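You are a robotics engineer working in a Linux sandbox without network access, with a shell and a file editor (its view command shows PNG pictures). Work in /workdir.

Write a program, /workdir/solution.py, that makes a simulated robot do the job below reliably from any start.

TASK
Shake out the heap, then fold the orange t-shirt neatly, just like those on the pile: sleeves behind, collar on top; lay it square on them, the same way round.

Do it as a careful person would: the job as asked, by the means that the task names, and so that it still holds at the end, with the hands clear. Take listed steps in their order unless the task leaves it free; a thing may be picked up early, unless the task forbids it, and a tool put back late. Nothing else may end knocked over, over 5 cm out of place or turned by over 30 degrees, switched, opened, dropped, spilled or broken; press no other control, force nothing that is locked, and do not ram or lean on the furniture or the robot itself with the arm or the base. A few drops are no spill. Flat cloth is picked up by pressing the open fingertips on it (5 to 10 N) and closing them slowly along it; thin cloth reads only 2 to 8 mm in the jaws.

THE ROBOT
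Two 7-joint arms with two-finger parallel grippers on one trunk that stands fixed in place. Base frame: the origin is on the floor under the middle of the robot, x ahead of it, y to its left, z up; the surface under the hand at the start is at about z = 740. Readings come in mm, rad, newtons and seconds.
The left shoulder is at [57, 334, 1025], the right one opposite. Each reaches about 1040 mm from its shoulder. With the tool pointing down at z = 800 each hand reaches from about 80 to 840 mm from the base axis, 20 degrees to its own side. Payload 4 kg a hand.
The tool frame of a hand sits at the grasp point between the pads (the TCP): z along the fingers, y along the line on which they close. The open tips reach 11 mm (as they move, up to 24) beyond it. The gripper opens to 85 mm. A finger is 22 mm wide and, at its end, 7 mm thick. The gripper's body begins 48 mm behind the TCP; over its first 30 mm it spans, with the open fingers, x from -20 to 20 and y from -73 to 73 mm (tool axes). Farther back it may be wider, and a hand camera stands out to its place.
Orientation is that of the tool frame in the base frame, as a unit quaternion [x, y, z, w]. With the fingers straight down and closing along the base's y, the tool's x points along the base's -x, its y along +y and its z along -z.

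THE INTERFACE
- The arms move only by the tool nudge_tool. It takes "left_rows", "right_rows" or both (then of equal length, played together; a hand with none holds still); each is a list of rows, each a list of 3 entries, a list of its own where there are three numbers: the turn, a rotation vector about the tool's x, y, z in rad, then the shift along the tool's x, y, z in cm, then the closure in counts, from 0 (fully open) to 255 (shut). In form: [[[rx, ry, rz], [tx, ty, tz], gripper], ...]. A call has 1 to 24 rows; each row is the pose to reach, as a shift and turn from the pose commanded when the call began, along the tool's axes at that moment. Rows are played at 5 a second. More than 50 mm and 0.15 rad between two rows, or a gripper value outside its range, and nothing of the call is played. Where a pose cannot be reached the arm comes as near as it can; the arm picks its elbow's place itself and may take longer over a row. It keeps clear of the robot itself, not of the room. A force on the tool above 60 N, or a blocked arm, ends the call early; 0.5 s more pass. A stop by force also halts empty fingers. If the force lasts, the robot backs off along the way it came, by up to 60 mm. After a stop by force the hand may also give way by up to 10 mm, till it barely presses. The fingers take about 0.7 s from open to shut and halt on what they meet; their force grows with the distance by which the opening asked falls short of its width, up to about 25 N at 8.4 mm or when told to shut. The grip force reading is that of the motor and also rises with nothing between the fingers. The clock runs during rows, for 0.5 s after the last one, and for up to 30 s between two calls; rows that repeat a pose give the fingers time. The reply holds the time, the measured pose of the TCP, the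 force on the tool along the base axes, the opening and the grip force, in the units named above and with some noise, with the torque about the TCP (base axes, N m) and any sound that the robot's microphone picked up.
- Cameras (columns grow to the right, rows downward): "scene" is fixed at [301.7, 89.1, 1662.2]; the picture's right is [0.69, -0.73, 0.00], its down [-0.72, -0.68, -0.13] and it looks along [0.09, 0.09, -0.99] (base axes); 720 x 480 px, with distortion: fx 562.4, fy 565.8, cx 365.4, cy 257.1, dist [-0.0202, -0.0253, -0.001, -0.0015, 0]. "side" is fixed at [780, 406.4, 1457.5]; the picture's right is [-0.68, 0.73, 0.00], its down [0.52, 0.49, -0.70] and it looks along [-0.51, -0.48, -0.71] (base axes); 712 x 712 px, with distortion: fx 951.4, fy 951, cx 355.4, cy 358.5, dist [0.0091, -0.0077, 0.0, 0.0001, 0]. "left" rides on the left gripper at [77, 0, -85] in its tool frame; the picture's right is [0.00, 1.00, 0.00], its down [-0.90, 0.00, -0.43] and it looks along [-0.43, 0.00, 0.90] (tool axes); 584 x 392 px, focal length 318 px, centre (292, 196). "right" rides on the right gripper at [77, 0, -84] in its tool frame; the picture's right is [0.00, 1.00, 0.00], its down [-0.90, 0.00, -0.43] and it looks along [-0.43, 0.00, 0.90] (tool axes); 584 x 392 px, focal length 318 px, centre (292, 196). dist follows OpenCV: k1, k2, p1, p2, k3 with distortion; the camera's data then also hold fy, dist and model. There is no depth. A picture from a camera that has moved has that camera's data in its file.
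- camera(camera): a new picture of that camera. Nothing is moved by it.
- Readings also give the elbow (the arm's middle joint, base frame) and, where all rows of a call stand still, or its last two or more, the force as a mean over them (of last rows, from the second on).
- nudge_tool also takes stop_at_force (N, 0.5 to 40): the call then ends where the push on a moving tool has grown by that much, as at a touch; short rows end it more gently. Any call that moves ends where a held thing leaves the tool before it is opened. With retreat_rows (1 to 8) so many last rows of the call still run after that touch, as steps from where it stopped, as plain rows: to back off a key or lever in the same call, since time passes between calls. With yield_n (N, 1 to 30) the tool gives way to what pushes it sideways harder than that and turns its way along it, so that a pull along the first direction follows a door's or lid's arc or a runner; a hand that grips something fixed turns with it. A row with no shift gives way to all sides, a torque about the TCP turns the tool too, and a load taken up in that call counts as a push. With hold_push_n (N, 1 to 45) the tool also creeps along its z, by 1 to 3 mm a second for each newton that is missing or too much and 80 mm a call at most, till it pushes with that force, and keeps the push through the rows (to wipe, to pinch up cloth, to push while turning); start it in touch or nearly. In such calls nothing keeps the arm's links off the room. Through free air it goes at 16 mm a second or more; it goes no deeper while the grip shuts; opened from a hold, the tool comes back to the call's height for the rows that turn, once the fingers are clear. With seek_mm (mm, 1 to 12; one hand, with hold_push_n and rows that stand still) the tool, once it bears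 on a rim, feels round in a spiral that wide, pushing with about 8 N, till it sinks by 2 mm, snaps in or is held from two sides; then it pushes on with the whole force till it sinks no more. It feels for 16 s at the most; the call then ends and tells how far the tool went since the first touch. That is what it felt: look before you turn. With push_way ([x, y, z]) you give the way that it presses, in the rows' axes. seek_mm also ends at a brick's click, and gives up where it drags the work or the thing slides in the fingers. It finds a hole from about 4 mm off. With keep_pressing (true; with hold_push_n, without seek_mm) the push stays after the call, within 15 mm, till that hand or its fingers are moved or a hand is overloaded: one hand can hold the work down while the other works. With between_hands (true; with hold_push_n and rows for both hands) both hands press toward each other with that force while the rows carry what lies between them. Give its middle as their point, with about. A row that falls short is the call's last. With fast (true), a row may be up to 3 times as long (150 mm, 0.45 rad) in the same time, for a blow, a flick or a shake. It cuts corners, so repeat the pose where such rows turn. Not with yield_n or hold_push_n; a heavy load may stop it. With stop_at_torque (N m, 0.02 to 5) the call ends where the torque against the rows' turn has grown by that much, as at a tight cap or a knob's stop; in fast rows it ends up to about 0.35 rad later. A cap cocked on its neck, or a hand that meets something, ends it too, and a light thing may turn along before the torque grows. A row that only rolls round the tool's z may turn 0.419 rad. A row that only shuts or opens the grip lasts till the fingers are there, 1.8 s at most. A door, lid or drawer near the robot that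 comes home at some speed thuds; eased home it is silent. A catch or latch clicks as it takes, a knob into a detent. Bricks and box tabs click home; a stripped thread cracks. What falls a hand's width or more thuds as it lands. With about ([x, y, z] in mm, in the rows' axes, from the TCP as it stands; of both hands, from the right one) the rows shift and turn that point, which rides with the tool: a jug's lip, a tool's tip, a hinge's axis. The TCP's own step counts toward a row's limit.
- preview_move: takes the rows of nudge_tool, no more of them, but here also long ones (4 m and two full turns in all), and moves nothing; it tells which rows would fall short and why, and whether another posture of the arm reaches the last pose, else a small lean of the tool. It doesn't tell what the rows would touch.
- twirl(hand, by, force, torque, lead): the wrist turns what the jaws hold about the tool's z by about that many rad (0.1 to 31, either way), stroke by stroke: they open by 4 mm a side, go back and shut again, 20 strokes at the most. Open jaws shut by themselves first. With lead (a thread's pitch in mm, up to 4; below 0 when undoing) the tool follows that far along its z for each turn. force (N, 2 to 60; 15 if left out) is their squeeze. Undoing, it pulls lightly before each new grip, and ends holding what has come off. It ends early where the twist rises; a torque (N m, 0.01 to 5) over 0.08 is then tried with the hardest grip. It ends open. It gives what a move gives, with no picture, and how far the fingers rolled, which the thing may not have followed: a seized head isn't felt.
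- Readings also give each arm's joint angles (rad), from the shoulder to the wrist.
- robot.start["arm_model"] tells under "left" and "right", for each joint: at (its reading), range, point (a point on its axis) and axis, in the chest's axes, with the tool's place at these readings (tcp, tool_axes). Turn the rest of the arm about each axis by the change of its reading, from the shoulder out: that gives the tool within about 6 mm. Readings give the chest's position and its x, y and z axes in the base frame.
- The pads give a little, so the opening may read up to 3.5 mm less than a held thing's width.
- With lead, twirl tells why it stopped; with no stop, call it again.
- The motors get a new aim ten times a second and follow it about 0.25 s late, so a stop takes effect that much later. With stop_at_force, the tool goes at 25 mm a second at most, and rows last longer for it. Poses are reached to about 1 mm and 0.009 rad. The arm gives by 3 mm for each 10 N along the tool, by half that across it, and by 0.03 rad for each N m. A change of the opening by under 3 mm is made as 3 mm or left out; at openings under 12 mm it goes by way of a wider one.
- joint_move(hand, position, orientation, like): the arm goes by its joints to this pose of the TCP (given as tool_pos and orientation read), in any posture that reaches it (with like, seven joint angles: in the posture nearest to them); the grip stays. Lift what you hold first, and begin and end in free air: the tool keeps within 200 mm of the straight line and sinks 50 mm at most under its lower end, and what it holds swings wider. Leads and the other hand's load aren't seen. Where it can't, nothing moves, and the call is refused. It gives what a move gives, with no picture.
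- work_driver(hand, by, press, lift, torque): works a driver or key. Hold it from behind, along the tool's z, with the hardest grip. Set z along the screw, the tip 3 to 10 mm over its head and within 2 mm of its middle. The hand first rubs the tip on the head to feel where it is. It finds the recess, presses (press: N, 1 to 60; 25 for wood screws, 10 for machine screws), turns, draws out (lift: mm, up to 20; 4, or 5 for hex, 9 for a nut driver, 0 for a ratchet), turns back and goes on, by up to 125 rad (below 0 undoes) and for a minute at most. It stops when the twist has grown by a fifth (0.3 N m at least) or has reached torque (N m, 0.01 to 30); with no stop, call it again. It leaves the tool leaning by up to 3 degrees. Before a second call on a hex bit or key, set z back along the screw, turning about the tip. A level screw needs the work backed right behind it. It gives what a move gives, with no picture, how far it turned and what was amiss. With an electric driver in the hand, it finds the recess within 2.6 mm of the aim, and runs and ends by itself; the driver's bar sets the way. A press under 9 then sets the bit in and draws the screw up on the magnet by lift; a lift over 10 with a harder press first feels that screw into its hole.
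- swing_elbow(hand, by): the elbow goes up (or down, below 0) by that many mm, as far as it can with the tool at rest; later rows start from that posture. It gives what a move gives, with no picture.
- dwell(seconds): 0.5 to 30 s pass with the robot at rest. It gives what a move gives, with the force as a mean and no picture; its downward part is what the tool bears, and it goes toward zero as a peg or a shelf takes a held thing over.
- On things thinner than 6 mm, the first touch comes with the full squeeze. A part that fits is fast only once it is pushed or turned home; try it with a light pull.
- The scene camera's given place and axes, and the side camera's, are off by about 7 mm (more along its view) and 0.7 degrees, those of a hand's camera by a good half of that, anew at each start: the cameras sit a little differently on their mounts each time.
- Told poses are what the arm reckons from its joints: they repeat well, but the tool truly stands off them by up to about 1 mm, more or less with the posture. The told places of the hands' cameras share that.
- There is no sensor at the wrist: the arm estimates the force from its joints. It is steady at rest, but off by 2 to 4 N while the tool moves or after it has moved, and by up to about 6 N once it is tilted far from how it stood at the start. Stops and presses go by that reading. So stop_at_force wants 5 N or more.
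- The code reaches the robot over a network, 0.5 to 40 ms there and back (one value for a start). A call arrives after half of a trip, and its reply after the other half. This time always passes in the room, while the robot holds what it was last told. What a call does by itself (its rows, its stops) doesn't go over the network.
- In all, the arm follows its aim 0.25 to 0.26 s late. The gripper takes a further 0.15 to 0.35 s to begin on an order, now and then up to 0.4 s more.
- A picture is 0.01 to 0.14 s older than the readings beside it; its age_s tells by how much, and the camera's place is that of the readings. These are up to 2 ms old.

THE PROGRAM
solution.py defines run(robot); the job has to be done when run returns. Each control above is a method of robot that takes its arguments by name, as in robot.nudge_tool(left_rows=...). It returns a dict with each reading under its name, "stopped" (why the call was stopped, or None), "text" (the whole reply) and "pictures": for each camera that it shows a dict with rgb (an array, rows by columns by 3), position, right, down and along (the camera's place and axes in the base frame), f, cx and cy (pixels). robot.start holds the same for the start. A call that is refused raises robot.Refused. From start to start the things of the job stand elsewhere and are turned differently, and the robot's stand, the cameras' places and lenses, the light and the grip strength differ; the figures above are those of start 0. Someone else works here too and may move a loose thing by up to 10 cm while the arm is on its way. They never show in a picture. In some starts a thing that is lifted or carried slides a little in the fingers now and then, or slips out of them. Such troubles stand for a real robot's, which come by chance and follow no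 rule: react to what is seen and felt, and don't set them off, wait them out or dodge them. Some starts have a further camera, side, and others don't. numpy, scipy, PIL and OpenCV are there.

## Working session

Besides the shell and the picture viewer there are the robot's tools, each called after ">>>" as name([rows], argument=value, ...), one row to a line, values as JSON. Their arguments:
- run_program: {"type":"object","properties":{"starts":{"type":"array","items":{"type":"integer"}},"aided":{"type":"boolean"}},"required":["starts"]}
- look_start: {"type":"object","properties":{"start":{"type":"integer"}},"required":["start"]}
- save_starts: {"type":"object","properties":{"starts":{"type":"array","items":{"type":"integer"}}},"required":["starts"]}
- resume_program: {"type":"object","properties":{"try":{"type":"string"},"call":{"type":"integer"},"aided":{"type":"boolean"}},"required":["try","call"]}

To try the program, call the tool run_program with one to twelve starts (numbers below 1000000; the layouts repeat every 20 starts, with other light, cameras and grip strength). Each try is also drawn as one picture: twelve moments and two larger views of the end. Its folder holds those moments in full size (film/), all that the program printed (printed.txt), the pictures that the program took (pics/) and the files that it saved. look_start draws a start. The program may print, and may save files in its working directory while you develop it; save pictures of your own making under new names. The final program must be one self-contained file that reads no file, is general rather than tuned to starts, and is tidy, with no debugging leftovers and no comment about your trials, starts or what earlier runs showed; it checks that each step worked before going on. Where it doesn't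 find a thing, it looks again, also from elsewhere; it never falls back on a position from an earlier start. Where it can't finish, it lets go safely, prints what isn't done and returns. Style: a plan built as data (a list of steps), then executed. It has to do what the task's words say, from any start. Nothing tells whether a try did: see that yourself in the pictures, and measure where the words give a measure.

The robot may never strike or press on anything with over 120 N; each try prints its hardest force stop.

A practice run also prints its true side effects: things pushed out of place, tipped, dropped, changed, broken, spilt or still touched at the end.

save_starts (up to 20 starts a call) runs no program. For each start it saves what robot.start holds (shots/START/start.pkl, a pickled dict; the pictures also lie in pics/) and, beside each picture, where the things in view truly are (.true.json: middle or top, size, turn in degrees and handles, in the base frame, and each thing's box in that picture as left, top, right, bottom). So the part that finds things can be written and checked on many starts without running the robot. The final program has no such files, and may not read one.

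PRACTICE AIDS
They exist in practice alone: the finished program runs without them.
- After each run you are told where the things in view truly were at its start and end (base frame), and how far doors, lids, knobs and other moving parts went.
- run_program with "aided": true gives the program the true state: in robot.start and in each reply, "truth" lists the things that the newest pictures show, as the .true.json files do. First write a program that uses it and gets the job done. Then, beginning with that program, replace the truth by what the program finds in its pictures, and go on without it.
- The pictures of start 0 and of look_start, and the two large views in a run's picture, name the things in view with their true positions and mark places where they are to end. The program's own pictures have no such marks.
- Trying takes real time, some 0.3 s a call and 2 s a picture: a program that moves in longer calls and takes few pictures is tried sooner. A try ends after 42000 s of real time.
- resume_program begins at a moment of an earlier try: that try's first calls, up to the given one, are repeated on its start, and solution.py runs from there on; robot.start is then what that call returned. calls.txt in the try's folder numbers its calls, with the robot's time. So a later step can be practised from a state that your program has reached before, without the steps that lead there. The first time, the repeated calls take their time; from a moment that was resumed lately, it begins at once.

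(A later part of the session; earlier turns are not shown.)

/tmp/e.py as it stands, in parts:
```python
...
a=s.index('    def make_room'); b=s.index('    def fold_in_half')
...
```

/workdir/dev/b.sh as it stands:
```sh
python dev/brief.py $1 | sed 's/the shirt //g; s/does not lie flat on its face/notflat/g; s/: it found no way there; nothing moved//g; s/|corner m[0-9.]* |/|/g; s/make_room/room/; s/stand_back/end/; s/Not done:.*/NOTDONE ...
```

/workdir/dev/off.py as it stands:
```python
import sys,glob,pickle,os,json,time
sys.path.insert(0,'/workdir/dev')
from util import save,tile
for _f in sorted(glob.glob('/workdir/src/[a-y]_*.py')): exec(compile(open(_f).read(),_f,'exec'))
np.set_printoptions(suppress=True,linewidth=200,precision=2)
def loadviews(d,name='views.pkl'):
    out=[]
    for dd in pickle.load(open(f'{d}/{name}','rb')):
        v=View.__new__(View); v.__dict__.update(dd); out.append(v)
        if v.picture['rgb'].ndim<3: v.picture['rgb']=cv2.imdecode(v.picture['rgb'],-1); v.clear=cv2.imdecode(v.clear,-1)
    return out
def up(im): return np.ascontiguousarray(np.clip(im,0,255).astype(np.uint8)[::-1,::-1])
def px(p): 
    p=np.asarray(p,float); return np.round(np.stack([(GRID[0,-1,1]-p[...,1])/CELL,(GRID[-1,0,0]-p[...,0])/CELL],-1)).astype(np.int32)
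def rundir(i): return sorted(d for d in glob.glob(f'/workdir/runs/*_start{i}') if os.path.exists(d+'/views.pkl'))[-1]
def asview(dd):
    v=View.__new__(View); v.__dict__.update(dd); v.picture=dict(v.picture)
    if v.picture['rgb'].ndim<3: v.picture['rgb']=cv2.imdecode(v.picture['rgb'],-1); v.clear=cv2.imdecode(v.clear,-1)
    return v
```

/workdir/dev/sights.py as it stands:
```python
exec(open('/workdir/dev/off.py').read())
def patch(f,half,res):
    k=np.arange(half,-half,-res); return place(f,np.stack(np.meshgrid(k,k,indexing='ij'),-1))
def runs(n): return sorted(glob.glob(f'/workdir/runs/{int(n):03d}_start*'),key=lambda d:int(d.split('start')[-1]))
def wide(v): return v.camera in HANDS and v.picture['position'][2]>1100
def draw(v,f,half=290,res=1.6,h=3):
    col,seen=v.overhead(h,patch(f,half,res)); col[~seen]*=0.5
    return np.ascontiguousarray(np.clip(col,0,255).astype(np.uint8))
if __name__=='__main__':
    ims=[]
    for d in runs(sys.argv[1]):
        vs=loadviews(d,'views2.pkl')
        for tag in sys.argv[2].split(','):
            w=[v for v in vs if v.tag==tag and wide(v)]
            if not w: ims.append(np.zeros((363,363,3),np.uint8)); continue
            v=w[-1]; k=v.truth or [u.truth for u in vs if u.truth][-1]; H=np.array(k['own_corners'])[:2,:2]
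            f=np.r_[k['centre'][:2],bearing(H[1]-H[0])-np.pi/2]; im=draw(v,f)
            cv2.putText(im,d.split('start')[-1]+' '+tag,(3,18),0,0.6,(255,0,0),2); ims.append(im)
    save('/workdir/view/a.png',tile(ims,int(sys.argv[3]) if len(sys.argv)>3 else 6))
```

```bash
cd /workdir && cat src/g_eyes.py src/h_tracks.py
```

```text
# ----------------------------------------------------------------- looking

Sight = namedtuple("Sight", "colours mask")
COLOUR_OF = {"shirt": is_orange, "pile": is_teal}
SEARCH_PLACES = [np.array(spot, float) for spot in ((550, -200), (550, 200), (450, -700), (450, 700))]


def nearest_hand(target):
    return min(HANDS, key=lambda hand: norm(target - SHOULDER[hand][:2]))


def patch_of(thing, colours, seen, least=8000):
    """The largest patch of a thing's colour, with any print on it."""
    mask = largest(morph(COLOUR_OF[thing](colours) & seen, cv2.MORPH_OPEN, 4), least)
    if mask is None or thing != "shirt":
        return mask
    hull = convex(mask)
    printed = morph(is_blue(colours) & hull, cv2.MORPH_OPEN, 8)
    return ndimage.binary_fill_holes(mask | (morph(printed, cv2.MORPH_DILATE, 14) & hull))


class Eyes:
    """Finds the shirt and the pile with the cameras, and charts the table on the way."""

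    def __init__(self, arms):
        self.arms, self.chart = arms, Chart()
        self.places, self.mounts, self.sights, self.doubted = {}, {}, {}, np.zeros(2)
        self.shirt = np.zeros(GRID.shape[:2], bool)
        self.notice([View(picture, arms, camera) for camera, picture in arms.robot.start["pictures"].items()])

    def notice(self, views):
        """Keeps the places of things that show in these views and have no place yet."""
        for thing in COLOUR_OF.keys() - self.places.keys():
            masks = [mask for view in views if (mask := patch_of(thing, *view.overhead(30))) is not None]
            if masks:
                self.places[thing] = GRID[max(masks, key=np.sum)].mean(0)

    def picture(self, camera):
        view = View(self.arms.robot.camera(camera=camera)["pictures"][camera], self.arms, camera)
        view.correct(self.mounts.get(camera, np.zeros(2)))
        return view

    def look_at(self, target, distance=620, roll=0.0):
        hand = nearest_hand(target)
        self.arms.park(OTHER[hand])
        self.arms.travel(hand, eye_pose(hand, target, distance, roll), slack=400)
        return self.picture(hand)

    def calibrate(self, thing, height):
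        """Finds how the nearest camera is off on its mount: rolled both ways it must show a thing in one place."""
        target, middles, slips = self.places[thing], [], []
        for roll in (-1.1, 1.1):
            view = self.look_at(target, 560, roll)
            colours, seen = view.overhead(height)
            mask = patch_of(thing, colours, seen)
            if mask is None or (morph(mask, cv2.MORPH_DILATE, 2) & ~seen).any():
                return
            middles.append(GRID[mask].mean(0))
            slips.append(view.slips())
        shift = np.linalg.solve(slips[0] - slips[1], middles[1] - middles[0])
        if norm(shift) < 22:
            self.mounts[nearest_hand(target)] = shift

    def search(self, thing):
        self.places.pop(thing, None)
        for spot in SEARCH_PLACES:
            self.notice([self.look_at(spot), self.picture("scene")])
            if thing in self.places:
                return
        raise Setback(f"the {thing} is nowhere to be seen")

    def find(self, thing, height=3.0, distance=620):
        """A whole view of a thing from above, pieced together from several looks if need be."""
        colours, seen, aside = np.zeros(GRID.shape[:2] + (3,), np.float32), np.zeros(GRID.shape[:2], bool), 0
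        for _ in range(5):
            if thing not in self.places:
                self.search(thing)
            if nearest_hand(self.places[thing]) not in self.mounts and not seen.any():
                self.calibrate(thing, height)
            target = self.places.pop(thing)
            view = self.look_at(target + aside, distance)
            new_colours, new_seen = view.overhead(height)
            colours, seen = np.where(new_seen[..., None], new_colours, colours), seen | new_seen
            mask = patch_of(thing, colours, seen)
            if mask is None:
                continue
            self.places[thing] = GRID[mask].mean(0)
            if thing == "shirt":
                self.shirt = mask
            self.chart.update(view, self.shirt)
            hidden = morph(mask, cv2.MORPH_DILATE, 4) & ~seen
            if hidden.any():
                aside = 0.5 * (GRID[hidden].mean(0) - self.places[thing])
            elif norm(self.places[thing] - target) < 90:
                self.sights[thing] = Sight(colours, mask), height
                return Sight(colours, mask)
        raise Setback(f"no look showed the whole {thing}")

    def check_unmoved(self, hand, reaches):
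        """Makes sure that near a hand the things' edges are where they were seen; once doubted, a new look is trusted."""
        view, distance = self.picture(hand), norm(GRID - self.arms.pose(hand)[:2])
        for thing, reach in reaches.items():
            sight, height = self.sights[thing]
            colours, seen = view.overhead(height)
            depth, play = clearance(sight.mask), 14 + height / 4
            changed = np.where(COLOUR_OF[thing](colours), depth < -play, (depth > play) & COLOUR_OF[thing](sight.colours))
            area = morph(changed & seen & (distance < reach), cv2.MORPH_OPEN, 4).sum() * CELL**2
            if area > 2200 and norm(self.doubted - self.places[thing]) > 10:
                self.doubted = self.places[thing]
                raise Setback(f"the {thing} seems to have been moved")


# ------------------------------------------------------------------ tracks

SLEEVE_LAY = [(110, 406), (10, 336), (90, 236), (200, 126), (320, 36), (370, 18), (390, 45)]
HEM_LAY = [(400, 480), (452, 436), (422, 376), (314, 246), (188, 126), (70, 36), (22, 14), (6, 42)]
LIFT_ROWS = 6
SIDE_GRIPS, CREASES, SIDE_SLACKS = (22, 320), np.array([84.0, 91.0]), (6, 12)
SHOULDER_GRIP, HALF_END = (384, 66), -3
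BALANCE = -6.0


def track_in(frame, rows):
    """Rows of [along, left, height, ridge, opening, grounded, tilt] in a frame, as a track."""
    rows = np.array(rows, float)
    return np.c_[place(frame, rows[:, :2]), rows[:, 2], rows[:, 3] + frame[2], rows[:, 4:]]


def lay_tracks(frame, half, path):
    """Two tracks, side by side, that lay hanging cloth along a path of (along, height)."""
    return [track_in(frame, [[along, side * half, height, ACROSS, 30 * ((along, height) == path[-1]), 0, 0]
                             for along, height in path]) for side in (1, -1)]


def lift_tracks(grips, frame, half, path):
    """Two tracks that pinch the cloth at two places, lift it, turn it to a frame and lay it there."""
    facing = frame[2] + wrap(bearing(grips[0] - grips[1]) - ACROSS - frame[2])
    start = np.r_[(grips[0] + grips[1]) / 2, facing, norm(grips[0] - grips[1]) / 2]
    end = np.r_[place(frame, [path[0][0], 0]), frame[2], half]
    bars = start + np.array([0, 0, 0.05, 0.3, 0.55, 0.8])[:, None] * (end - start)
    heights = path[0][1] * np.array([0, 0.004, 0.28, 0.6, 0.82, 0.95])
    return [np.vstack([np.c_[place(bars[:, :3], bars[:, 3:] * [0, side]), heights, bars[:, 2] + ACROSS,
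                             38 * (heights == 0), heights < 5, np.zeros(LIFT_ROWS)], laying])
            for side, laying in zip((1, -1), lay_tracks(frame, half, path))]


def arc(frame, start, end, inward, opening, landing, brush, steps):
    """The track that rolls an edge up against a finger set down at start, turns it over to end and brushes it down."""
    start, end, time = np.array(start, float), np.array(end, float), np.linspace(0, 1, steps + 1)[1:]
    ridge, part = inward - ACROSS, 0.25 * (1 - np.cos(np.pi * time)) + 0.5 * time
    heights = 2 + landing * time + 0.41 * norm(end - start) * np.sin(np.pi * time)
    return track_in(frame, [[*(start - opening / 2 * heading(inward)), -1, ridge, opening, 1, 0.07],
                            [*start, 1.5, ridge, 0, 1, 0.07]]
                    + [[*(start + p * (end - start)), h, ridge, 0, 0, LANDING_TILT * p] for p, h in zip(part, heights)]
                    + [[*(end + brush * heading(inward)), 36, ridge, 22, 0, LANDING_TILT]])


def side_tracks(frame, side, edges=(BODY_HALF, 200), creases=CREASES, steps=8):
    """The tracks at hem and sleeve that fold a side over, so that it creases this far from the middle."""
    return [arc(frame, (along, side * (out - 28)), (along, side * (2 * crease - out + 28 + slack)),
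                -side * ACROSS, 38, landing, 24, steps)
            for along, out, crease, slack, landing in zip(SIDE_GRIPS, edges, creases, SIDE_SLACKS, (8, 12))]


def corner_track(frame, side, grip):
    """The track that brings a hem corner, which has stayed behind, after the rest of its side."""
    end = np.array([SIDE_GRIPS[0], side * (2 * CREASES[0] - BODY_HALF + 21 + SIDE_SLACKS[0])])
    return arc(frame, grip, end, bearing(end - grip), 38, 8, 24, 8)


def half_tracks(frame, start=0.0, end=0.0, steps=10):
    """The tracks that bring the shoulders down on the hem, their middle going from start to end across."""
    along, out = SHOULDER_GRIP
    return [arc(frame, (along, start + side * out), (HALF_END, end + side * out), np.pi, 44, 16, 38, steps)
            for side in (1, -1)]


def push_track(frames, along, height, ridge):
    """The track of open fingers that press on a place of the cloth and slide it through these frames."""
    frames = np.vstack([frames, frames[-1]])
    rows = np.tile([0, 0, height, 0, 76, 1, 0.0], (len(frames), 1))
    rows[:, :2], rows[:, 3] = place(frames, (along, 0)), frames[:, 2] + ridge
    rows[-1, 2], rows[-1, 4] = 50, OPEN
    return rows


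def draw_track(packet, pile, side, half):
    """The track that scoops up the near edge of a packet on one side of the pile, and draws it up and across."""
    bite, end = 46, -side * (half - 26)
    scoop = track_in(np.r_[packet[:2], pile[2] + wrap(packet[2] - pile[2])],
                     [[BALANCE, side * (bite - 29 - half), -2, 0, 58, 1, 0.2 * side],
                      [BALANCE, side * (bite - half), -1, 0, 0, 1, 0.5 * side]])
    heights = [40, 85, 115, 146, 150, 148, 132, 102, 70]
    lefts = np.r_[side * (FOLDED_HALF + 60), np.delete(np.linspace(side * (FOLDED_HALF + 20), end, 9), 2)]
    alongs = np.interp(range(len(heights)), [0, 3], [local(pile, scoop[1])[0], BALANCE + 3])
    return np.vstack([scoop, track_in(pile, [[*row, 0, 0, 0, 0] for row in zip(alongs, lefts, heights)]
                                      + [[alongs[-1], end - side * 18, 92, 0, 30, 0, 0]])])


def pat_track(pile):
    """The track of open fingers that pat down what lies on the pile."""
    spots = [(-5, 48), (-70, 48), (-70, -48), (-5, -48), (55, -48), (55, 48)]
    return track_in(pile, [[*spot, PILE_HEIGHT + rise, 0, 52, 1, 0] for spot in spots for rise in (60, 8, 8, 60)])


# ---------------------------------------------------------- a place to work

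FOOTPRINT = both_sides(np.array([(0, 0), (0, 80), (0, 160), (85, 160), (170, 160), (260, 170), (300, 190),
                                 (350, 190), (400, 120), (430, 50), (210, 0), (330, 60), (100, 60)], float))
HEM_LANDING = np.array([(140, 130), (85, 180), (60, 0), (60, -150), (145, -195)], float)
SHAKEN = np.array([(95, 150), (85, 0), (95, -172), (240, 160), (240, -160), (370, 195), (370, -195)], float)
STRIP = both_sides(stroke((0, 0), (0, 85), (400, 85), (430, 50), (420, 0))[::4])
STRIP_MIDDLE = np.array([215.0, 0.0])
NUDGES = lattice([-14, 0, 14], [-14, 0, 14], [-0.07, 0, 0.07])
EASY, AWKWARD = 1.6, 2.0


def best_frames(frames, costs, parts, count, found=()):
    """The cheapest few frames with their costs; the costly parts are added only while a frame can still win."""
    found = list(found)
    for cost, frame in sorted(zip(costs, frames), key=cost_of):
        bound = found[count - 1][0] if len(found) >= count else NO_WAY
        for part in parts:
            cost += part(frame) if cost < bound else 0
        if cost < bound:
            bisect.insort(found, (cost, frame), key=cost_of)
    return found


def room_cost(frames, outline, chart):
    """Grows where an outline comes near other things or the table's edge, or lies beyond an arm's reach."""
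    room = sample(chart.room, place(frames[:, None], outline)).min(-1)
    ends = place(frames[:, None], [(0, 0), (400, 0)])
    far = np.maximum(*(norm(ends - SHOULDER[hand][:2]).max(-1) for hand in HANDS))
    return (np.maximum(30 - room, 0) / 20)**2 + NO_WAY * ((room < -10) | (far > 1100))


def side_cost(frame, side, chart):
    return sum(give_to_one(track, 4, chart)[0] for track in side_tracks(frame, side, steps=2))


def half_cost(frame, chart, steps=3):
    """The cost of folding in half, which needs table under the shoulders and room beyond the hem."""
    collar_room = sample(chart.to_things, place(frame, lattice([-45], [-70, 0, 70]))).min()
    grip_room = sample(chart.to_edge, place(frame, lattice([384, 412], [-77, 77]))).min()
    if grip_room < -5:
        return NO_WAY
    return (share_out(half_tracks(frame, steps=steps), 14, chart)[0]
            + np.clip(25 - collar_room, 0, 60) / 20 + (max(12 - grip_room, 0) / 7)**2)


def lift_options(grips, places, order, half, path, chart):
    """The costs, jobs and frames of lifting the cloth at two grips and laying it in each of these places."""
    options = [(*share_out(lift_tracks(grips, frame, half, path), 0.4, chart, [order]), frame, cost)
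               for cost, frame in places]
    return [(lifting + cost, job, frame) for lifting, job, frame, cost in options if job]


def work_places(chart, order, pile):
    """Frames in which the hands, in this order, can lay the shirt and then fold it, the best first."""
    parts = [lambda frame: share_out(lay_tracks(frame, 145, HEM_LAY), 0, chart, [order])[0],
             lambda frame: min(half_cost(frame, chart), AWKWARD + 6),
             lambda frame: side_cost(frame, 1, chart),
             lambda frame: side_cost(frame, -1, chart)]

    def search(frames, found):
        turning = 0.5 * wrap(frames[:, 2] + np.pi - pile[2])**2 / np.pi
        return best_frames(frames, room_cost(frames, FOOTPRINT, chart) + turning, parts, 6, found)

    found = search(lattice(np.arange(0, 1000, 40), np.arange(-1000, 1000, 40), np.arange(-15, 15) * np.pi / 15), [])
    for _, frame in found[:3]:
        found = search(frame + NUDGES, found)
    return found


def shaking_options(tips, places, chart):
    """The best way to lay a shirt by its sleeves near these places, so that its hem comes to lie clear of things."""
    def lifting(frame):
        return share_out(lift_tracks(tips, frame, 192, SLEEVE_LAY), 0.4, chart, [HANDS])[0]

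    shifts = lattice(np.arange(-60, 91, 30), np.arange(-75, 76, 25))
    frames = np.vstack([np.c_[place(frame, shifts), np.full(len(shifts), frame[2])] for _, frame in places])
    hem_room = sample(chart.to_things, place(frames[:, None], HEM_LANDING)).min(-1)
    costs = (np.add.outer([0.7 * cost for cost, _ in places], norm(shifts) / 50).ravel()
             + room_cost(frames, SHAKEN, chart) + (np.maximum(50 - hem_room, 0) / 20)**2)
    return lift_options(tips, best_frames(frames, costs, [lifting], 1)[:1], HANDS, 192, SLEEVE_LAY, chart)


def sweeps(start, goal):
    """Smooth ways, bent to either side, of sliding a frame to a goal."""
    time = np.linspace(0, 1, 13)[:, None]
    aside = heading(bearing(goal[:2] - start[:2]) + ACROSS)
    straight = start + time * np.r_[goal[:2] - start[:2], wrap(goal[2] - start[2])]
    return [straight + np.r_[aside * bend, 0] * np.sin(np.pi * time) for bend in range(-300, 301, 30)]


def sweep_cost(way, outline, chart):
    """Grows with the length of a way, and where an outline on it nears things or hangs over the table's edge."""
    rim = place(way[..., None, :], outline)
    crowding = np.maximum(25 - sample(chart.to_things, rim).min(-1), 0) / 12
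    overhang = np.maximum(-sample(chart.to_edge, rim).min(-1), 0) / 38
    return norm(np.diff(way[..., :2], axis=-2)).sum(-1) / 300 + (crowding**2 + overhang**3)[..., 1:].max(-1)


def strip_sweep(start, goal):
    """The frames through which the strip slides to a goal, turning about its middle."""
    way = np.linspace(start, goal, 5, axis=-2)
    way[..., :2] = np.linspace(place(start, STRIP_MIDDLE), place(goal, STRIP_MIDDLE), 5, axis=-2)
    way[..., :2] = place(way, -STRIP_MIDDLE)
    return way


def strip_places(chart, frame):
    """Frames to which the strip can slide and in which it is easy to fold in half, the best first."""
    def search(frames, found):
        costs = sweep_cost(strip_sweep(frame, frames), STRIP, chart) + 0.4 * np.abs(frames[:, 2] - frame[2])
        far = np.maximum(*(norm(place(frames, (400, 0)) - SHOULDER[hand][:2]) for hand in HANDS))
        return best_frames(frames, costs + NO_WAY * (far > 1000), [lambda goal: half_cost(goal, chart)], 6, found)

    found = search(frame + lattice(*[np.arange(-300, 301, 25)] * 2, np.arange(-10, 11) * 0.15), [])
    for _, goal in found[:3]:
        found = search(goal + 0.7 * NUDGES, found)
    return found
```

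```bash
cd /workdir && cat src/i_steps.py src/j_run.py
```

```text
# ------------------------------------------------------------------- steps

BESIDE, HEM_MISFIT = 288.0, 6.5
SURVEY = [(-120, 260), (220, 200), (220, -250), (-120, -330)]


class Folder:
    """The looks and actions of the job. A look raises Untidy if the shirt does not lie as it should by then."""

    def __init__(self, robot):
        self.arms = Arms(robot)
        self.eyes = Eyes(self.arms)
        self.chart = self.eyes.chart
        self.pile = self.frame = self.last_held = None
        self.places, self.open_sides, self.creases = {}, [], []
        self.doubled = False
        self.leeway = -2.0

    def see_pile(self):
        frame, misfit = find_pile(*self.eyes.find("pile", PILE_HEIGHT - 10, 450))
        if misfit > 6:
            raise Setback("the pile does not look like folded shirts")
        self.pile = frame

    def see_shirt(self):
        return self.eyes.find("shirt")

    def see_heap(self):
        return self.eyes.find("shirt", distance=520)

    def see_flat(self):
        sight = self.eyes.find("shirt", 5)
        self.frame, misfit, self.open_sides = find_shirt(sight.mask, self.frame, self.creases)
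        if misfit > 8 + self.leeway / 2 or print_of(*sight) is not None:
            raise Untidy("the shirt does not lie flat on its face")
        return sight

    def see_strip(self):
        sight = self.see_flat()
        self.judge(strip_flaws(sight.mask, self.frame))
        return sight

    def see_packet(self, height=12):
        sight = self.eyes.find("shirt", height, 450)
        self.frame = find_packet(*sight)
        return sight

    def see_pile_and_packet(self):
        self.see_pile()
        sight = self.see_packet()
        self.judge(packet_flaws(*sight, self.frame))
        return sight

    def see_on_pile(self):
        sight = self.see_packet(PILE_HEIGHT + 10)
        self.judge({"does not lie on the pile": norm(local(self.pile, self.frame)) - 40})
        return sight

    def see_result(self):
        sight = self.see_on_pile()
        cells, corner = local(self.pile, GRID[sight.mask]), np.array([FOLDED_LENGTH / 2, FOLDED_HALF])
        off = np.abs([cells.max(0) - corner, cells.min(0) + corner]).max()
        self.judge(packet_flaws(*sight, self.frame) | {"does not lie square on the pile": off - 25}, most=0)
        return sight

    def judge(self, flaws, most=np.inf):
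        flaw = max(flaws, key=flaws.get)
        if flaws[flaw] > min(self.leeway, most):
            raise Untidy(f"the shirt {flaw}")

    def work_places(self, order=HANDS):
        if order not in self.places:
            self.places[order] = work_places(self.chart, order, self.pile)
        return self.places[order]

    @contextmanager
    def holding(self, job, **reaches):
        """Pinches the cloth at the starts of a job's tracks, unless things near by have moved; lets go afterwards."""
        approach(self.arms, job)
        for hand in job:
            self.eyes.check_unmoved(hand, reaches)
        pinch(self.arms, job)
        try:
            yield
        except Setback:
            put_down(self.arms, job)
            raise
        let_go(self.arms, poses_of(job, -1))

    def turn_over(self, job):
        with self.holding(job, shirt=150):
            carry(self.arms, job)

    def hang_and_lay(self, options, reach=150, width=None):
        """Lifts the cloth in the best of these ways, perhaps draws it taut, shakes it and lays it out."""
        job, frame = cheapest(options, "lift the shirt")
        with self.holding(job, shirt=reach):
            self.frame, self.eyes.places["shirt"] = frame, place(frame, (235, 0))
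            self.creases, self.doubled = [], False
            self.last_held = np.array([track[-2, :2] for track, _ in job.values()])
            try:
                carry(self.arms, job, slice(2, LIFT_ROWS + 1))
                if width:
                    stretch(self.arms, job, LIFT_ROWS, width)
                shake(self.arms, job, LIFT_ROWS, frame[2])
                carry(self.arms, job, slice(LIFT_ROWS + 1, -1))
            except Setback as setback:
                raise Untidy(setback) from None

    def push(self, job):
        approach(self.arms, job)
        press(self.arms, job)
        carry(self.arms, job, slice(1, -1))
        let_go(self.arms, poses_of(job, -1))

    def survey(self, sight):
        """Charts the free table around the heap and finds the pile."""
        heap = GRID[sight.mask].mean(0)
        self.frame = np.r_[heap, bearing(heap)]
        for spot in place(self.frame, SURVEY):
            view = self.eyes.look_at(np.maximum(spot, [250, -np.inf]))
            self.chart.update(view, sight.mask)
            self.eyes.notice([view])
        self.see_pile()

    def shake_out(self, sight):
        """Hangs the shirt up by its sleeves, shakes it and draws it out over the table, face down and hem last."""
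        if self.last_held is None:
            return self.shake_heap(sight)
        for _ in range(6):
            hem, misfit = find_hem(sight.mask)
            if misfit < HEM_MISFIT and not self.doubled:
                grips = end_grips(sight.mask, facing_back(hem, SHIRT_LENGTH))
                if options := self.airings(grips if print_of(*sight) is None else grips[::-1]):
                    return self.hang_and_lay(options, reach=70, width=400)
            self.untangle(sight)
            sight = self.see_shirt()
        raise Untidy("the shirt did not come open")

    def shake_heap(self, sight):
        """Lifts the heap by its two farthest tips."""
        tips = sorted(farthest_tips(sight.mask), key=lambda tip: norm(tip - SHOULDER["left"][:2])
                      - norm(tip - SHOULDER["right"][:2]))
        self.hang_and_lay(shaking_options(tips, self.work_places(), self.chart)
                          or shaking_options(tips[::-1], self.work_places(), self.chart), reach=45)

    def airings(self, grips, extra=0.0):
        """The ways to hang the shirt from two grips and lay it on a work place, best with them at the collar's end."""
        half = min(norm(grips[0] - grips[1]), 400) / 2
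        backward = [(extra + 0.3 * cost, facing_back(frame, 440)) for cost, frame in self.work_places()[:4]]
        forward = [(cost + 2, facing_back(frame, 440)) for cost, frame in backward]
        return (lift_options(grips, backward, HANDS[::-1], half, HEM_LAY, self.chart)
                + lift_options(grips, forward, HANDS, half, HEM_LAY, self.chart))

    def untangle(self, sight):
        """Airs a folded or tangled shirt by two neighbouring corners, far apart and not those last held."""
        corners, options = [tip_of(sight.mask, corner, 30) for corner in corners_of(sight.mask, 4)], []
        for pair in zip(corners, corners[1:] + corners[:1]):
            width = min(norm(pair[0] - pair[1]), 400)
            extra = 4 * sum(norm(self.last_held - grip).min() < 90 for grip in pair) - width / 40
            if width > 140 and not self.doubled:
                options += self.airings(pair, extra) + self.airings(pair[::-1], extra)
        if options:
            self.hang_and_lay(options, reach=70, width=400)
        else:
            self.gather(sight)

    def gather(self, sight):
        """Picks the shirt up by one end with one hand, even off the pile, and lays it where both hands reach it."""
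        cells = GRID[morph(sight.mask, cv2.MORPH_ERODE, 16)]
        on_pile = (np.abs(local(self.pile, cells)) < (95, 55)).all(-1)
        along, left = local(self.frame, cells).T
        best = (along - 0.5 * np.abs(left) + 1000 * (on_pile | (sample(self.chart.room, cells) > 25))).argmax()
        grips, options = place([*cells[best], self.frame[2]], [(0, -1), (0, 1)]), []
        for cost, frame in self.work_places()[:4]:
            for way in (frame, facing_back(frame, 440)):
                track = lift_tracks(grips, way, 0, HEM_LAY)[0]
                track[:3, 2] += PILE_HEIGHT * on_pile[best]
                lifting, job = give_to_one(track, 2, self.chart)
                options.append((lifting + 0.3 * cost, job, way))
        self.hang_and_lay(options, reach=45)

    def spread(self, sight):
        """Lifts the shirt by the corners of its hem, shakes it and lays it flat."""
        hem, misfit = find_hem(sight.mask)
        if misfit > HEM_MISFIT or print_of(*sight) is not None:
            raise Untidy("the shirt does not lie on its face with its hem open")
        for order in (HANDS, HANDS[::-1]):
            if options := lift_options(end_grips(sight.mask, hem), self.work_places(order), order, 145, HEM_LAY, self.chart):
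                return self.hang_and_lay(options)
        raise Untidy("the corners of the hem cannot be had")

    def spread_again(self, sight):
        frame, misfit, _ = find_shirt(sight.mask, self.frame, [])
        if misfit > 7 or shoulder_misfit(sight.mask, frame) > 17:
            self.spread(sight)

    def fold_side(self, sight):
        """Folds a side and its sleeve over the back; the second side is made to match the first."""
        if not self.open_sides:
            return
        side, creases = max(self.open_sides, key=lambda side: side_cost(self.frame, side, self.chart)), CREASES
        if len(self.open_sides) == 1:
            along = np.arange(30, 361, 15.0)
            out = edge(sight.mask, self.frame, along, -side)
            self.creases = [np.c_[along, -side * out]]
            first = np.polyval(np.polyfit(along, out, 1), SIDE_GRIPS) - CREASES
            creases = CREASES + np.clip(0.5 * first.mean() - first, -8, 8)
        edges = np.clip(edge(sight.mask, self.frame, SIDE_GRIPS, side), (145, 175), (165, 215))
        tracks = side_tracks(self.frame, side, edges, creases)
        cost, job = share_out(tracks, 4, self.chart)
        if cost > EASY:
            job, = cheapest([give_to_one(tracks[1], 4, self.chart)], "fold a sleeve in")
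        self.turn_over(job)

    def fold_corner(self, sight):
        """Brings in a corner of the hem that did not follow its side."""
        for side in {1, -1} - set(self.open_sides):
            corner = end_corner(sight.mask, self.frame, side, 0.5)
            if side * local(self.frame, corner)[1] > CREASES[0] + 30:
                track = corner_track(self.frame, side, local(self.frame, tip_of(sight.mask, corner, 50)))
                return self.turn_over(*cheapest([give_to_one(track, 4, self.chart)], "fold a corner in"))

    def make_room(self, sight):
        """Slides the strip to where both hands can fold it in half, if it does not lie there."""
        for least_gain in (1, 2, 4):
            staying, options = half_cost(self.frame, self.chart, 10), []
            for cost, goal in strip_places(self.chart, self.frame) if staying > AWKWARD + least_gain else ():
                way = strip_sweep(self.frame, goal)
                both, job = share_out([push_track(way, along, 1.5, 0) for along in (90, 340)], 0, self.chart)
                options.append((cost + 0.2 * both, job, goal))
                one, job = give_to_one(push_track(way, STRIP_MIDDLE[0], 1.5, ACROSS), 1, self.chart)
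                options.append((cost + 0.2 * one + 2, job, goal))
            options = [option for option in options if option[1] and option[0] < staying - least_gain]
            if not options:
                return
            job, goal = cheapest(options, "slide the shirt")
            self.push(job)
            self.frame, self.eyes.places["shirt"] = goal, place(goal, STRIP_MIDDLE)
            self.see_flat()

    def fold_in_half(self, sight):
        """Takes the strip by its shoulders and lays them on the hem."""
        start, end = strip_axis(sight.mask, self.frame, (350, 50))
        job, = cheapest([share_out(half_tracks(self.frame, start, end), 14, self.chart)], "fold the shirt in half")
        self.turn_over(job)
        self.frame, self.doubled = facing_back(self.frame, 70), True
        self.eyes.places["shirt"] = self.frame[:2]

    def line_up(self, sight):
        """Slides the folded shirt beside the pile and turns it the same way round."""
        self.see_pile()
        for lenience in (1, 1, 1.2, 1.5, 2):
            along, left = local(self.pile, self.frame)
            off = np.abs([along, abs(left) - BESIDE, wrap(self.frame[2] - self.pile[2])])
            if (off < lenience * np.array([22, 20, 0.1])).all():
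                return
            goals = [np.r_[place(self.pile, (0, side * BESIDE)), self.pile[2]] for side in (1, -1)]
            ways = sorted(((sweep_cost(way, FOLDED[::4], self.chart), way)
                           for goal in goals for way in sweeps(self.frame, goal)), key=cost_of)
            options = []
            for way_cost, way in ways[:5]:
                for dropped in (0, 4, 7, 9):
                    cost, job = give_to_one(push_track(way[:len(way) - dropped], 0, 4, ACROSS), 4, self.chart)
                    options.append((cost + way_cost + 0.5 * dropped, job, way[-1 - dropped]))
            job, goal = cheapest(options, "slide the folded shirt")
            self.push(job)
            self.eyes.places["shirt"] = goal[:2]
            self.see_packet()
        raise Setback("the folded shirt did not come to lie beside the pile")

    def lay_on_pile(self, sight):
        """Pinches the folded shirt's near edge and draws it up onto the pile."""
        along, left = local(self.pile, self.frame)
        if abs(along) > 50 or abs(abs(left) - BESIDE) > 45:
            self.line_up(sight)
            sight = self.see_packet()
        side = np.sign(local(self.pile, self.frame)[1])
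        half = np.median(edge(sight.mask, self.frame, BALANCE + np.arange(-20, 21, 10), -side))
        job, = cheapest([give_to_one(draw_track(self.frame, self.pile, side, half), 50, self.chart)], "reach the pile")
        with self.holding(job, shirt=150, pile=250):
            carry(self.arms, job)
        self.frame, self.eyes.places["shirt"] = self.pile, self.pile[:2]

    def pat(self, sight):
        job, = cheapest([give_to_one(pat_track(self.pile), 1, self.chart)], "pat the shirt")
        approach(self.arms, job)
        carry(self.arms, job, slice(None))

    def stand_back(self, sight=None):
        withdraw(self.arms)
        for hand in sorted(HANDS, key=lambda hand: self.arms.miss(hand, parked(hand))):
            self.arms.park(hand)


# ---------------------------------------------------------------- the plan
# Each step begins with a look, which also checks the step before it.

Step = namedtuple("Step", "name look act")
PLAN = [
    Step("find the heap, the pile and room to work", Folder.see_shirt, Folder.survey),
    Step("shake out the heap", Folder.see_heap, Folder.shake_out),
    Step("lay the shirt flat on its face", Folder.see_shirt, Folder.spread),
    Step("lay it again if a part is tucked under", Folder.see_shirt, Folder.spread_again),
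    Step("fold the first sleeve behind", Folder.see_flat, Folder.fold_side),
    Step("straighten that side", Folder.see_flat, Folder.fold_corner),
    Step("fold the second sleeve behind", Folder.see_flat, Folder.fold_side),
    Step("straighten that side too", Folder.see_flat, Folder.fold_corner),
    Step("bring the shirt within reach of both hands", Folder.see_strip, Folder.make_room),
    Step("fold it in half, collar on top", Folder.see_flat, Folder.fold_in_half),
    Step("turn it the same way round as the pile", Folder.see_packet, Folder.line_up),
    Step("lay it on the pile", Folder.see_pile_and_packet, Folder.lay_on_pile),
    Step("pat it smooth", Folder.see_on_pile, Folder.pat),
    Step("see that it lies neat and square, and stand back", Folder.see_result, Folder.stand_back),
]
FRESH_START = [step.act for step in PLAN].index(Folder.shake_out)
TRIES_PER_STEP, ROUNDS = 3, 7


def execute(plan, folder):
    """Goes through the steps, trying one again or starting afresh when it must. Returns those not done."""
    index, tries, rounds = 0, 1, 1
    while index < len(plan):
        step = plan[index]
        try:
            step.act(folder, step.look(folder))
            index, tries = index + 1, 1
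        except (Setback, ValueError) as setback:
            print(f"While about to {step.name}: {setback}")
            withdraw(folder.arms)
            if tries < TRIES_PER_STEP and not isinstance(setback, Untidy):
                tries += 1
            elif rounds < ROUNDS and index > 0:
                index, tries, rounds = FRESH_START, 1, rounds + 1
                folder.leeway += 1.5
            else:
                break
    return plan[index:]


def run(robot):
    folder = Folder(robot)
    if left_over := execute(PLAN, folder):
        print("Not done:", "; ".join(step.name for step in left_over))
        with suppress(Setback):
            folder.stand_back()
    else:
        print("The orange t-shirt lies folded on the pile.")
```

```bash
cd /workdir && cat dev/mk.sh dev/r.sh; ls dev; ls runs/045_start124 runs/045_start124/pics; cat runs/045_start124/log.txt | head -40; cat dev/pk.py
```

```text
#!/bin/sh
cd /workdir; cat src/[a-y]_*.py dev/dbg.py dev/$1.py > solution.py; python -c "import ast;ast.parse(open('solution.py').read())"
sh dev/b.sh $1 2000 | sed -E 's/ w[0-9./]+//g; s/\|spread_again m[0-9.]+ \|/|/; s/ on pile \[[^]]*28[0-9]\.\] [-0-9.]+//; s/\|pat \[[-0-9]+\] c[0-9.]+ \|end \[[-0-9]+\]/|end/; s/ \| \|shake/ shake/; s/ m[0-4]\.[0-9]//g' | cut -c1-${2:-600}
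b.sh
brief.py
callof.py
charts.py
dbg.py
dbg_old.py
e1.py
e10.py
e11.py
e12.py
e13.py
e14.py
e15.py
e16.py
e17.py
e2.py
e3.py
e4.py
e5.py
e6.py
e7.py
e8.py
e9.py
ed.py
finals.py
g1.py
g2.py
g3.py
h1.py
h2.py
h3.py
h4.py
h5.py
h6.py
k1.py
k2.py
k3.py
k4.py
k5.py
k6.py
k7.py
k8.py
kin.py
lab.py
lax.py
lay20.py
layouts.py
lib0.py
lib1.py
lib1b.py
mk.sh
mkl.sh
none.py
off.py
p0.py
p1.py
p2.py
p3.py
p4.py
p5.py
p6.py
pk.py
r.sh
room.py
s1.py
seq.py
sh.py
shots.py
show.py
sights.py
stages.py
strips.py
t1.py
t2.py
t3.py
top.py
util.py
v1.py
v2.py
v3.py
x1.py
x2.py
x3.py
x4.py
x5.py
x6.py
x7.py
x8.py
y1.py
z1.py
z2.py
runs/045_start124:
calls.txt
film
film.png
log.txt
pics
printed.txt
solution.py
state.pkl
views2.pkl

runs/045_start124/pics:
000_left.json
000_left.png
000_right.json
000_right.png
000_scene.json
000_scene.png
000_side.json
000_side.png
005_left.json
005_left.png
007_left.json
007_left.png
009_left.json
009_left.png
012_left.json
012_left.png
014_left.json
014_left.png
016_left.json
016_left.png
019_left.json
019_left.png
021_left.json
021_left.png
025_right.json
025_right.png
028_right.json
028_right.png
030_right.json
030_right.png
034_left.json
034_left.png
037_left.json
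037_left.png
039_left.json
039_left.png
041_left.json
041_left.png
044_left.json
044_left.png
046_left.json
046_left.png
050_left.json
050_left.png
054_left.json
054_left.png
056_left.json
056_left.png
058_left.json
058_left.png
060_left.json
060_left.png
063_left.json
063_left.png
067_left.json
067_left.png
070_left.json
070_left.png
072_left.json
072_left.png
074_left.json
074_left.png
076_left.json
076_left.png
079_left.json
079_left.png
== survey
== shake_out
While about to shake out the heap: no look showed the whole shirt
== shake_out
While about to shake out the heap: no look showed the whole shirt
== shake_out
While about to shake out the heap: no look showed the whole shirt
Not done: shake out the heap; lay the shirt flat on its face; lay it again if a part is tucked under; fold the first sleeve behind; straighten that side; fold the second sleeve behind; straighten that side too; bring the shirt within reach of both hands; fold it in half, collar on top; turn it the same way round as the pile; lay it on the pile; pat it smooth; see that it lies neat and square, and stand back
exec(open('/workdir/dev/sights.py').read().split("if __name__")[0])
# usage: pk.py runs starts|all tags : a column per start, a row per tag (tag:n for the n-th look), in the found frame
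cols=[]; N=int(os.environ.get('N',270))
for n in sys.argv[1].split(','):
  for d in runs(n):
    s=d.split('start')[-1]
    if sys.argv[2]!='all' and s not in sys.argv[2].split(','): continue
    vs=pickle.load(open(d+'/views2.pkl','rb')); ims=[]
    for tag in sys.argv[3].split(','):
        tag,i=(tag+':0').split(':')[:2]; w=[v for v in vs if v['tag']==tag and v['look'] and v['look']!='see_pile']
        try: v=asview(w[int(i)])
        except IndexError: ims.append(np.zeros((N,N,3),np.uint8)); continue
        if v.look=='see_packet': h=66 if tag=='stand_back' else 12; half=165; f=v.pile if h>60 else v.frame
        else: h=5; half=250 if v.look=='see_flat' else 330; f=np.r_[place(v.frame,(215,0)),v.frame[2]]
        im=np.ascontiguousarray(draw(v,f,half,2*half/N,h)[:N,:N]); k=N/2/half
        if h>60: cv2.rectangle(im,(int(N/2-94.5*k),int(N/2-114*k)),(int(N/2+94.5*k),int(N/2+114*k)),(0,0,255),1)
        cv2.putText(im,s,(3,18),0,0.6,(255,0,0),2); ims.append(im)
    cols.append(np.vstack(ims))
save('/workdir/view/a.png',tile(cols,int(sys.argv[4]) if len(sys.argv)>4 else len(cols)))
```

```bash
cd /workdir && python - <<'E'
import cv2,numpy as np
d='runs/045_start124/pics/'
ims=[cv2.resize(cv2.imread(d+n+'.png'),(584,392)) for n in ['000_scene','009_left','034_left','037_left','039_left','041_left']]
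cv2.imwrite('view/a.png',np.vstack([np.hstack(ims[:3]),np.hstack(ims[3:])]))
E
cat dev/sights.py dev/dbg.py dev/lax.py
```

```text
exec(open('/workdir/dev/off.py').read())
def patch(f,half,res):
    k=np.arange(half,-half,-res); return place(f,np.stack(np.meshgrid(k,k,indexing='ij'),-1))
def runs(n): return sorted(glob.glob(f'/workdir/runs/{int(n):03d}_start*'),key=lambda d:int(d.split('start')[-1]))
def wide(v): return v.camera in HANDS and v.picture['position'][2]>1100
def draw(v,f,half=290,res=1.6,h=3):
    col,seen=v.overhead(h,patch(f,half,res)); col[~seen]*=0.5
    return np.ascontiguousarray(np.clip(col,0,255).astype(np.uint8))
if __name__=='__main__':
    ims=[]
    for d in runs(sys.argv[1]):
        vs=loadviews(d,'views2.pkl')
        for tag in sys.argv[2].split(','):
            w=[v for v in vs if v.tag==tag and wide(v)]
            if not w: ims.append(np.zeros((363,363,3),np.uint8)); continue
            v=w[-1]; k=v.truth or [u.truth for u in vs if u.truth][-1]; H=np.array(k['own_corners'])[:2,:2]
            f=np.r_[k['centre'][:2],bearing(H[1]-H[0])-np.pi/2]; im=draw(v,f)
            cv2.putText(im,d.split('start')[-1]+' '+tag,(3,18),0,0.6,(255,0,0),2); ims.append(im)
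    save('/workdir/view/a.png',tile(ims,int(sys.argv[3]) if len(sys.argv)>3 else 6))


import time, pickle
_log=open('log.txt','w'); _t=[time.time()]
def print(*a): _log.write(' '.join(map(str,a))+'\n'); _log.flush()
np.set_printoptions(suppress=True,linewidth=200,precision=2)
def show(arms,tag=''):
    l=arms.reading; t=time.time(); d=t-_t[0]; _t[0]=t
    print(f'[{d:3.0f}]',tag,'t',l['time_s'],*[f"{h[0]} p{np.round(arms.pose(h)[:3]).astype(int)} F{l[h+'_ft_force']} w{l[h+'_width']}" for h in HANDS])
def shirt_truth(rep):
    t=rep.get('truth')
    if isinstance(t,dict): t=t.get('things',t)
    for k in t or []:
        if 'orange' in k['name']: return k
_views=[]; _tag=['']; _F=[]
def _picture(self,camera):
    rep=self.arms.robot.camera(camera=camera); v=View(rep['pictures'][camera],self.arms,camera); v.correct(self.mounts.get(camera,np.zeros(2)))
    v.truth=shirt_truth(rep); v.tag=_tag[0]; v.camera=camera; v.tip=self.arms.pose(camera) if camera in HANDS else None; v.look=None; _views.append(v.__dict__); return v
Eyes.picture=_picture
_move=Arms.move
def _logged(self,paths,fast=False,**k):
    r=_move(self,paths,fast,**k); m={h:round(self.miss(h,np.atleast_2d(p)[-1])) for h,p in paths.items()}
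    if r or max(m.values())>14: print('   !move',r and r.split(';')[0],m,'fast' if fast or k else '',*[self.read(h,'joint angles') for h in paths])
    return r
Arms.move=_logged
def _traced(name):
    f=globals()[name]
    def g(arms,*a,**k):
        try: return f(arms,*a,**k)
        finally: show(arms,name)
    globals()[name]=g
for _n in ('approach','press','pinch','carry','shake','let_go','stretch','put_down'): _traced(_n)
_approach=approach
def approach(arms,job):
    print('JOB',*[f"{h[0]} {t[0,:2].round()} {s} lean {norm(follow(h,t[1],*s[:3])[4:6]):.2f}>{norm(follow(h,t[-2],*s[:3])[4:6]):.2f}" for h,(t,s) in job.items()]); _approach(arms,job)
_cheapest=cheapest
def cheapest(options,purpose):
    r=_cheapest(options,purpose); print('cost',round(min(o[0] for o in options if o[1]),1),purpose,*r[1:]); return r
_find_shirt=find_shirt
def find_shirt(m,*g):
    r=_find_shirt(m,*g); a=np.array([20,60,100,160,220,280,330,370]); print('flat',r[0],r[1],r[2],'L',edge(m,r[0],a,1),'R',edge(m,r[0],a,-1)); return r
_find_hem=find_hem
def find_hem(m):
    r=_find_hem(m); print('NOTE hem',round(float(r[1]),1)); return r
_judge=Folder.judge
def _judged(self,flaws,**k):
    print('NOTE',str([int(round(v)) for v in flaws.values()]).replace(' ',''))
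    if len(flaws)>5: print('on pile',local(self.pile,self.frame).round(),round(np.degrees(wrap(self.frame[2]-self.pile[2])),1))
    _judge(self,flaws,**k)
Folder.judge=_judged
def _noted(name):
    f=getattr(Folder,name)
    def g(self,*a,**k):
        if name.startswith('see'):
            try: return f(self,*a,**k)
            finally: _views[-1].update(look=name,frame=None if self.frame is None else self.frame.copy(),pile=self.pile)
        print('NOTE',name); return f(self,*a,**k)
    g.__name__=name; setattr(Folder,name,g)
for _n in ('untangle','gather','see_shirt','see_flat','see_packet','see_pile'): _noted(_n)
def _step(s):
    def look(F):
        _F[:]=[F]; _tag[0]=s.act.__name__; print('==',_tag[0]); return getattr(F,s.look.__name__)()
    return Step(s.name,look,s.act)
PLAN=[_step(s) for s in PLAN]
_run=run
def run(robot):
    try: _run(robot)
    finally:
        F=_F[0]; pickle.dump((F.chart.room,F.chart.to_things,F.pile,F.chart.to_edge),open('state.pkl','wb'))
        for v in _views: v['picture']=dict(v['picture'],rgb=cv2.imencode('.png',v['picture']['rgb'])[1]); v['clear']=cv2.imencode('.png',v['clear'])[1]
        pickle.dump(_views,open('views2.pkl','wb'))

ROUNDS=1
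_judge=lambda *a,**k: None
```

View /workdir/view/a.png

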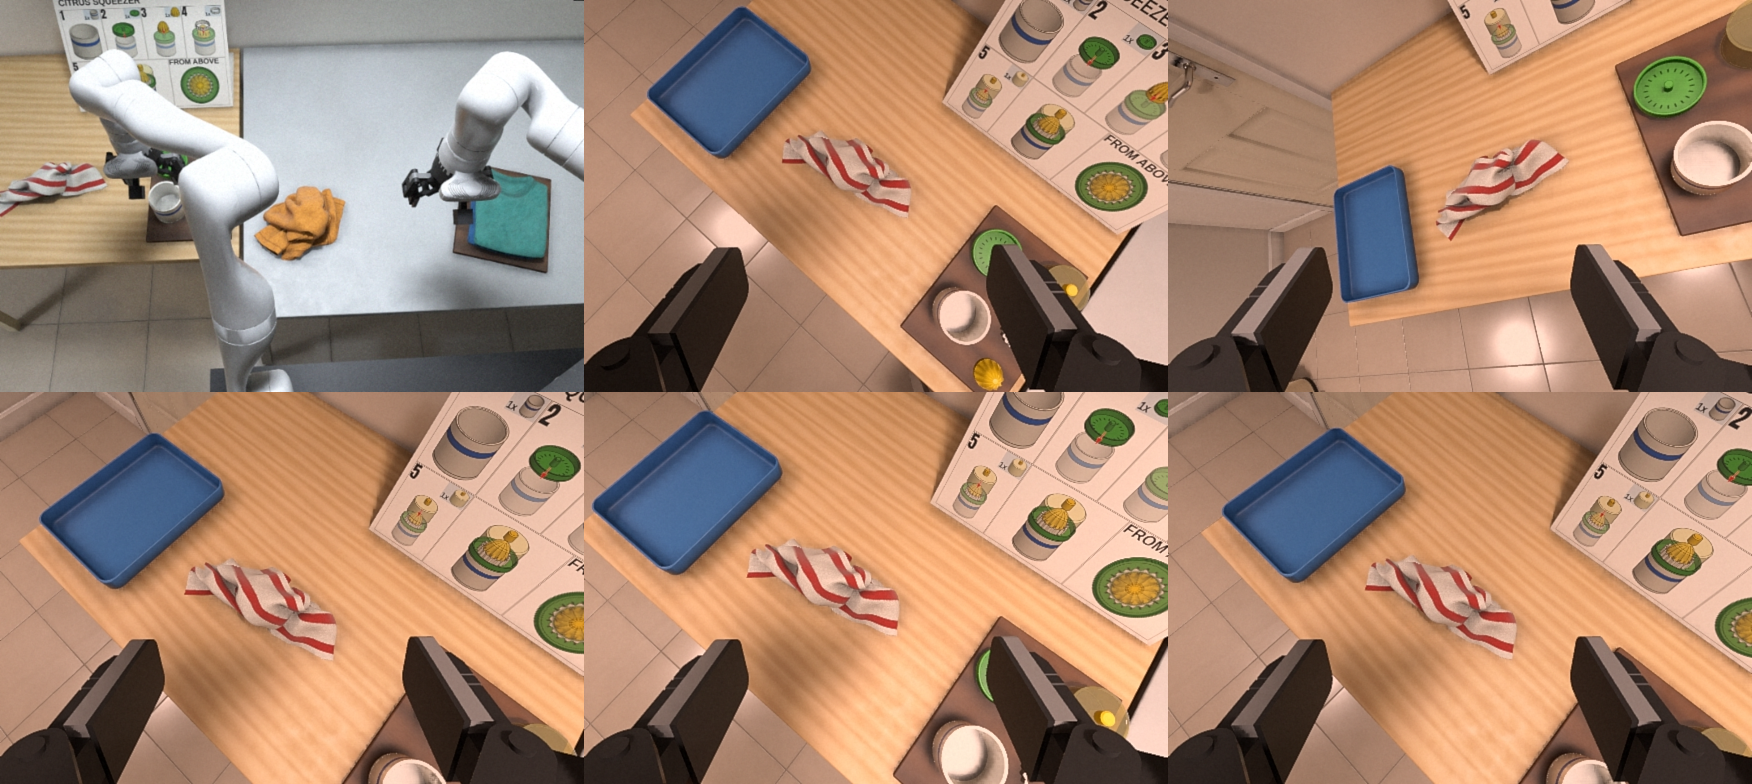

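```bash
cd /workdir && cat dev/off.py; ls shots | wc -l; ls shots/0 shots/0/pics; ls runs | sed 's/_start.*//' | sort | uniq -c | tr '\n' ' '
```

```text
import sys,glob,pickle,os,json,time
sys.path.insert(0,'/workdir/dev')
from util import save,tile
for _f in sorted(glob.glob('/workdir/src/[a-y]_*.py')): exec(compile(open(_f).read(),_f,'exec'))
np.set_printoptions(suppress=True,linewidth=200,precision=2)
def loadviews(d,name='views.pkl'):
    out=[]
    for dd in pickle.load(open(f'{d}/{name}','rb')):
        v=View.__new__(View); v.__dict__.update(dd); out.append(v)
        if v.picture['rgb'].ndim<3: v.picture['rgb']=cv2.imdecode(v.picture['rgb'],-1); v.clear=cv2.imdecode(v.clear,-1)
    return out
def up(im): return np.ascontiguousarray(np.clip(im,0,255).astype(np.uint8)[::-1,::-1])
def px(p): 
    p=np.asarray(p,float); return np.round(np.stack([(GRID[0,-1,1]-p[...,1])/CELL,(GRID[-1,0,0]-p[...,0])/CELL],-1)).astype(np.int32)
def rundir(i): return sorted(d for d in glob.glob(f'/workdir/runs/*_start{i}') if os.path.exists(d+'/views.pkl'))[-1]
def asview(dd):
    v=View.__new__(View); v.__dict__.update(dd); v.picture=dict(v.picture)
    if v.picture['rgb'].ndim<3: v.picture['rgb']=cv2.imdecode(v.picture['rgb'],-1); v.clear=cv2.imdecode(v.clear,-1)
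    return v
20
shots/0:
pics
start.pkl

shots/0/pics:
000_left.json
000_left.png
000_left.true.json
000_right.json
000_right.png
000_right.true.json
000_scene.json
000_scene.png
000_scene.true.json
000_side.json
000_side.png
000_side.true.json
      1 002       2 003      12 004       1 005       1 006       1 007       1 008       1 009       1 010       1 011       1 012       1 013       1 014       1 015       1 016       1 017       1 018      10 019      11 020       1 021       1 022       1 023       1 024       1 025      12 026       8 027       1 028      12 029      12 030       8 031       2 032      12 033      12 034       1 035       1 036       1 037       1 038       1 039       1 040       1 041       1 042       1 043      12 044      12 045 
```

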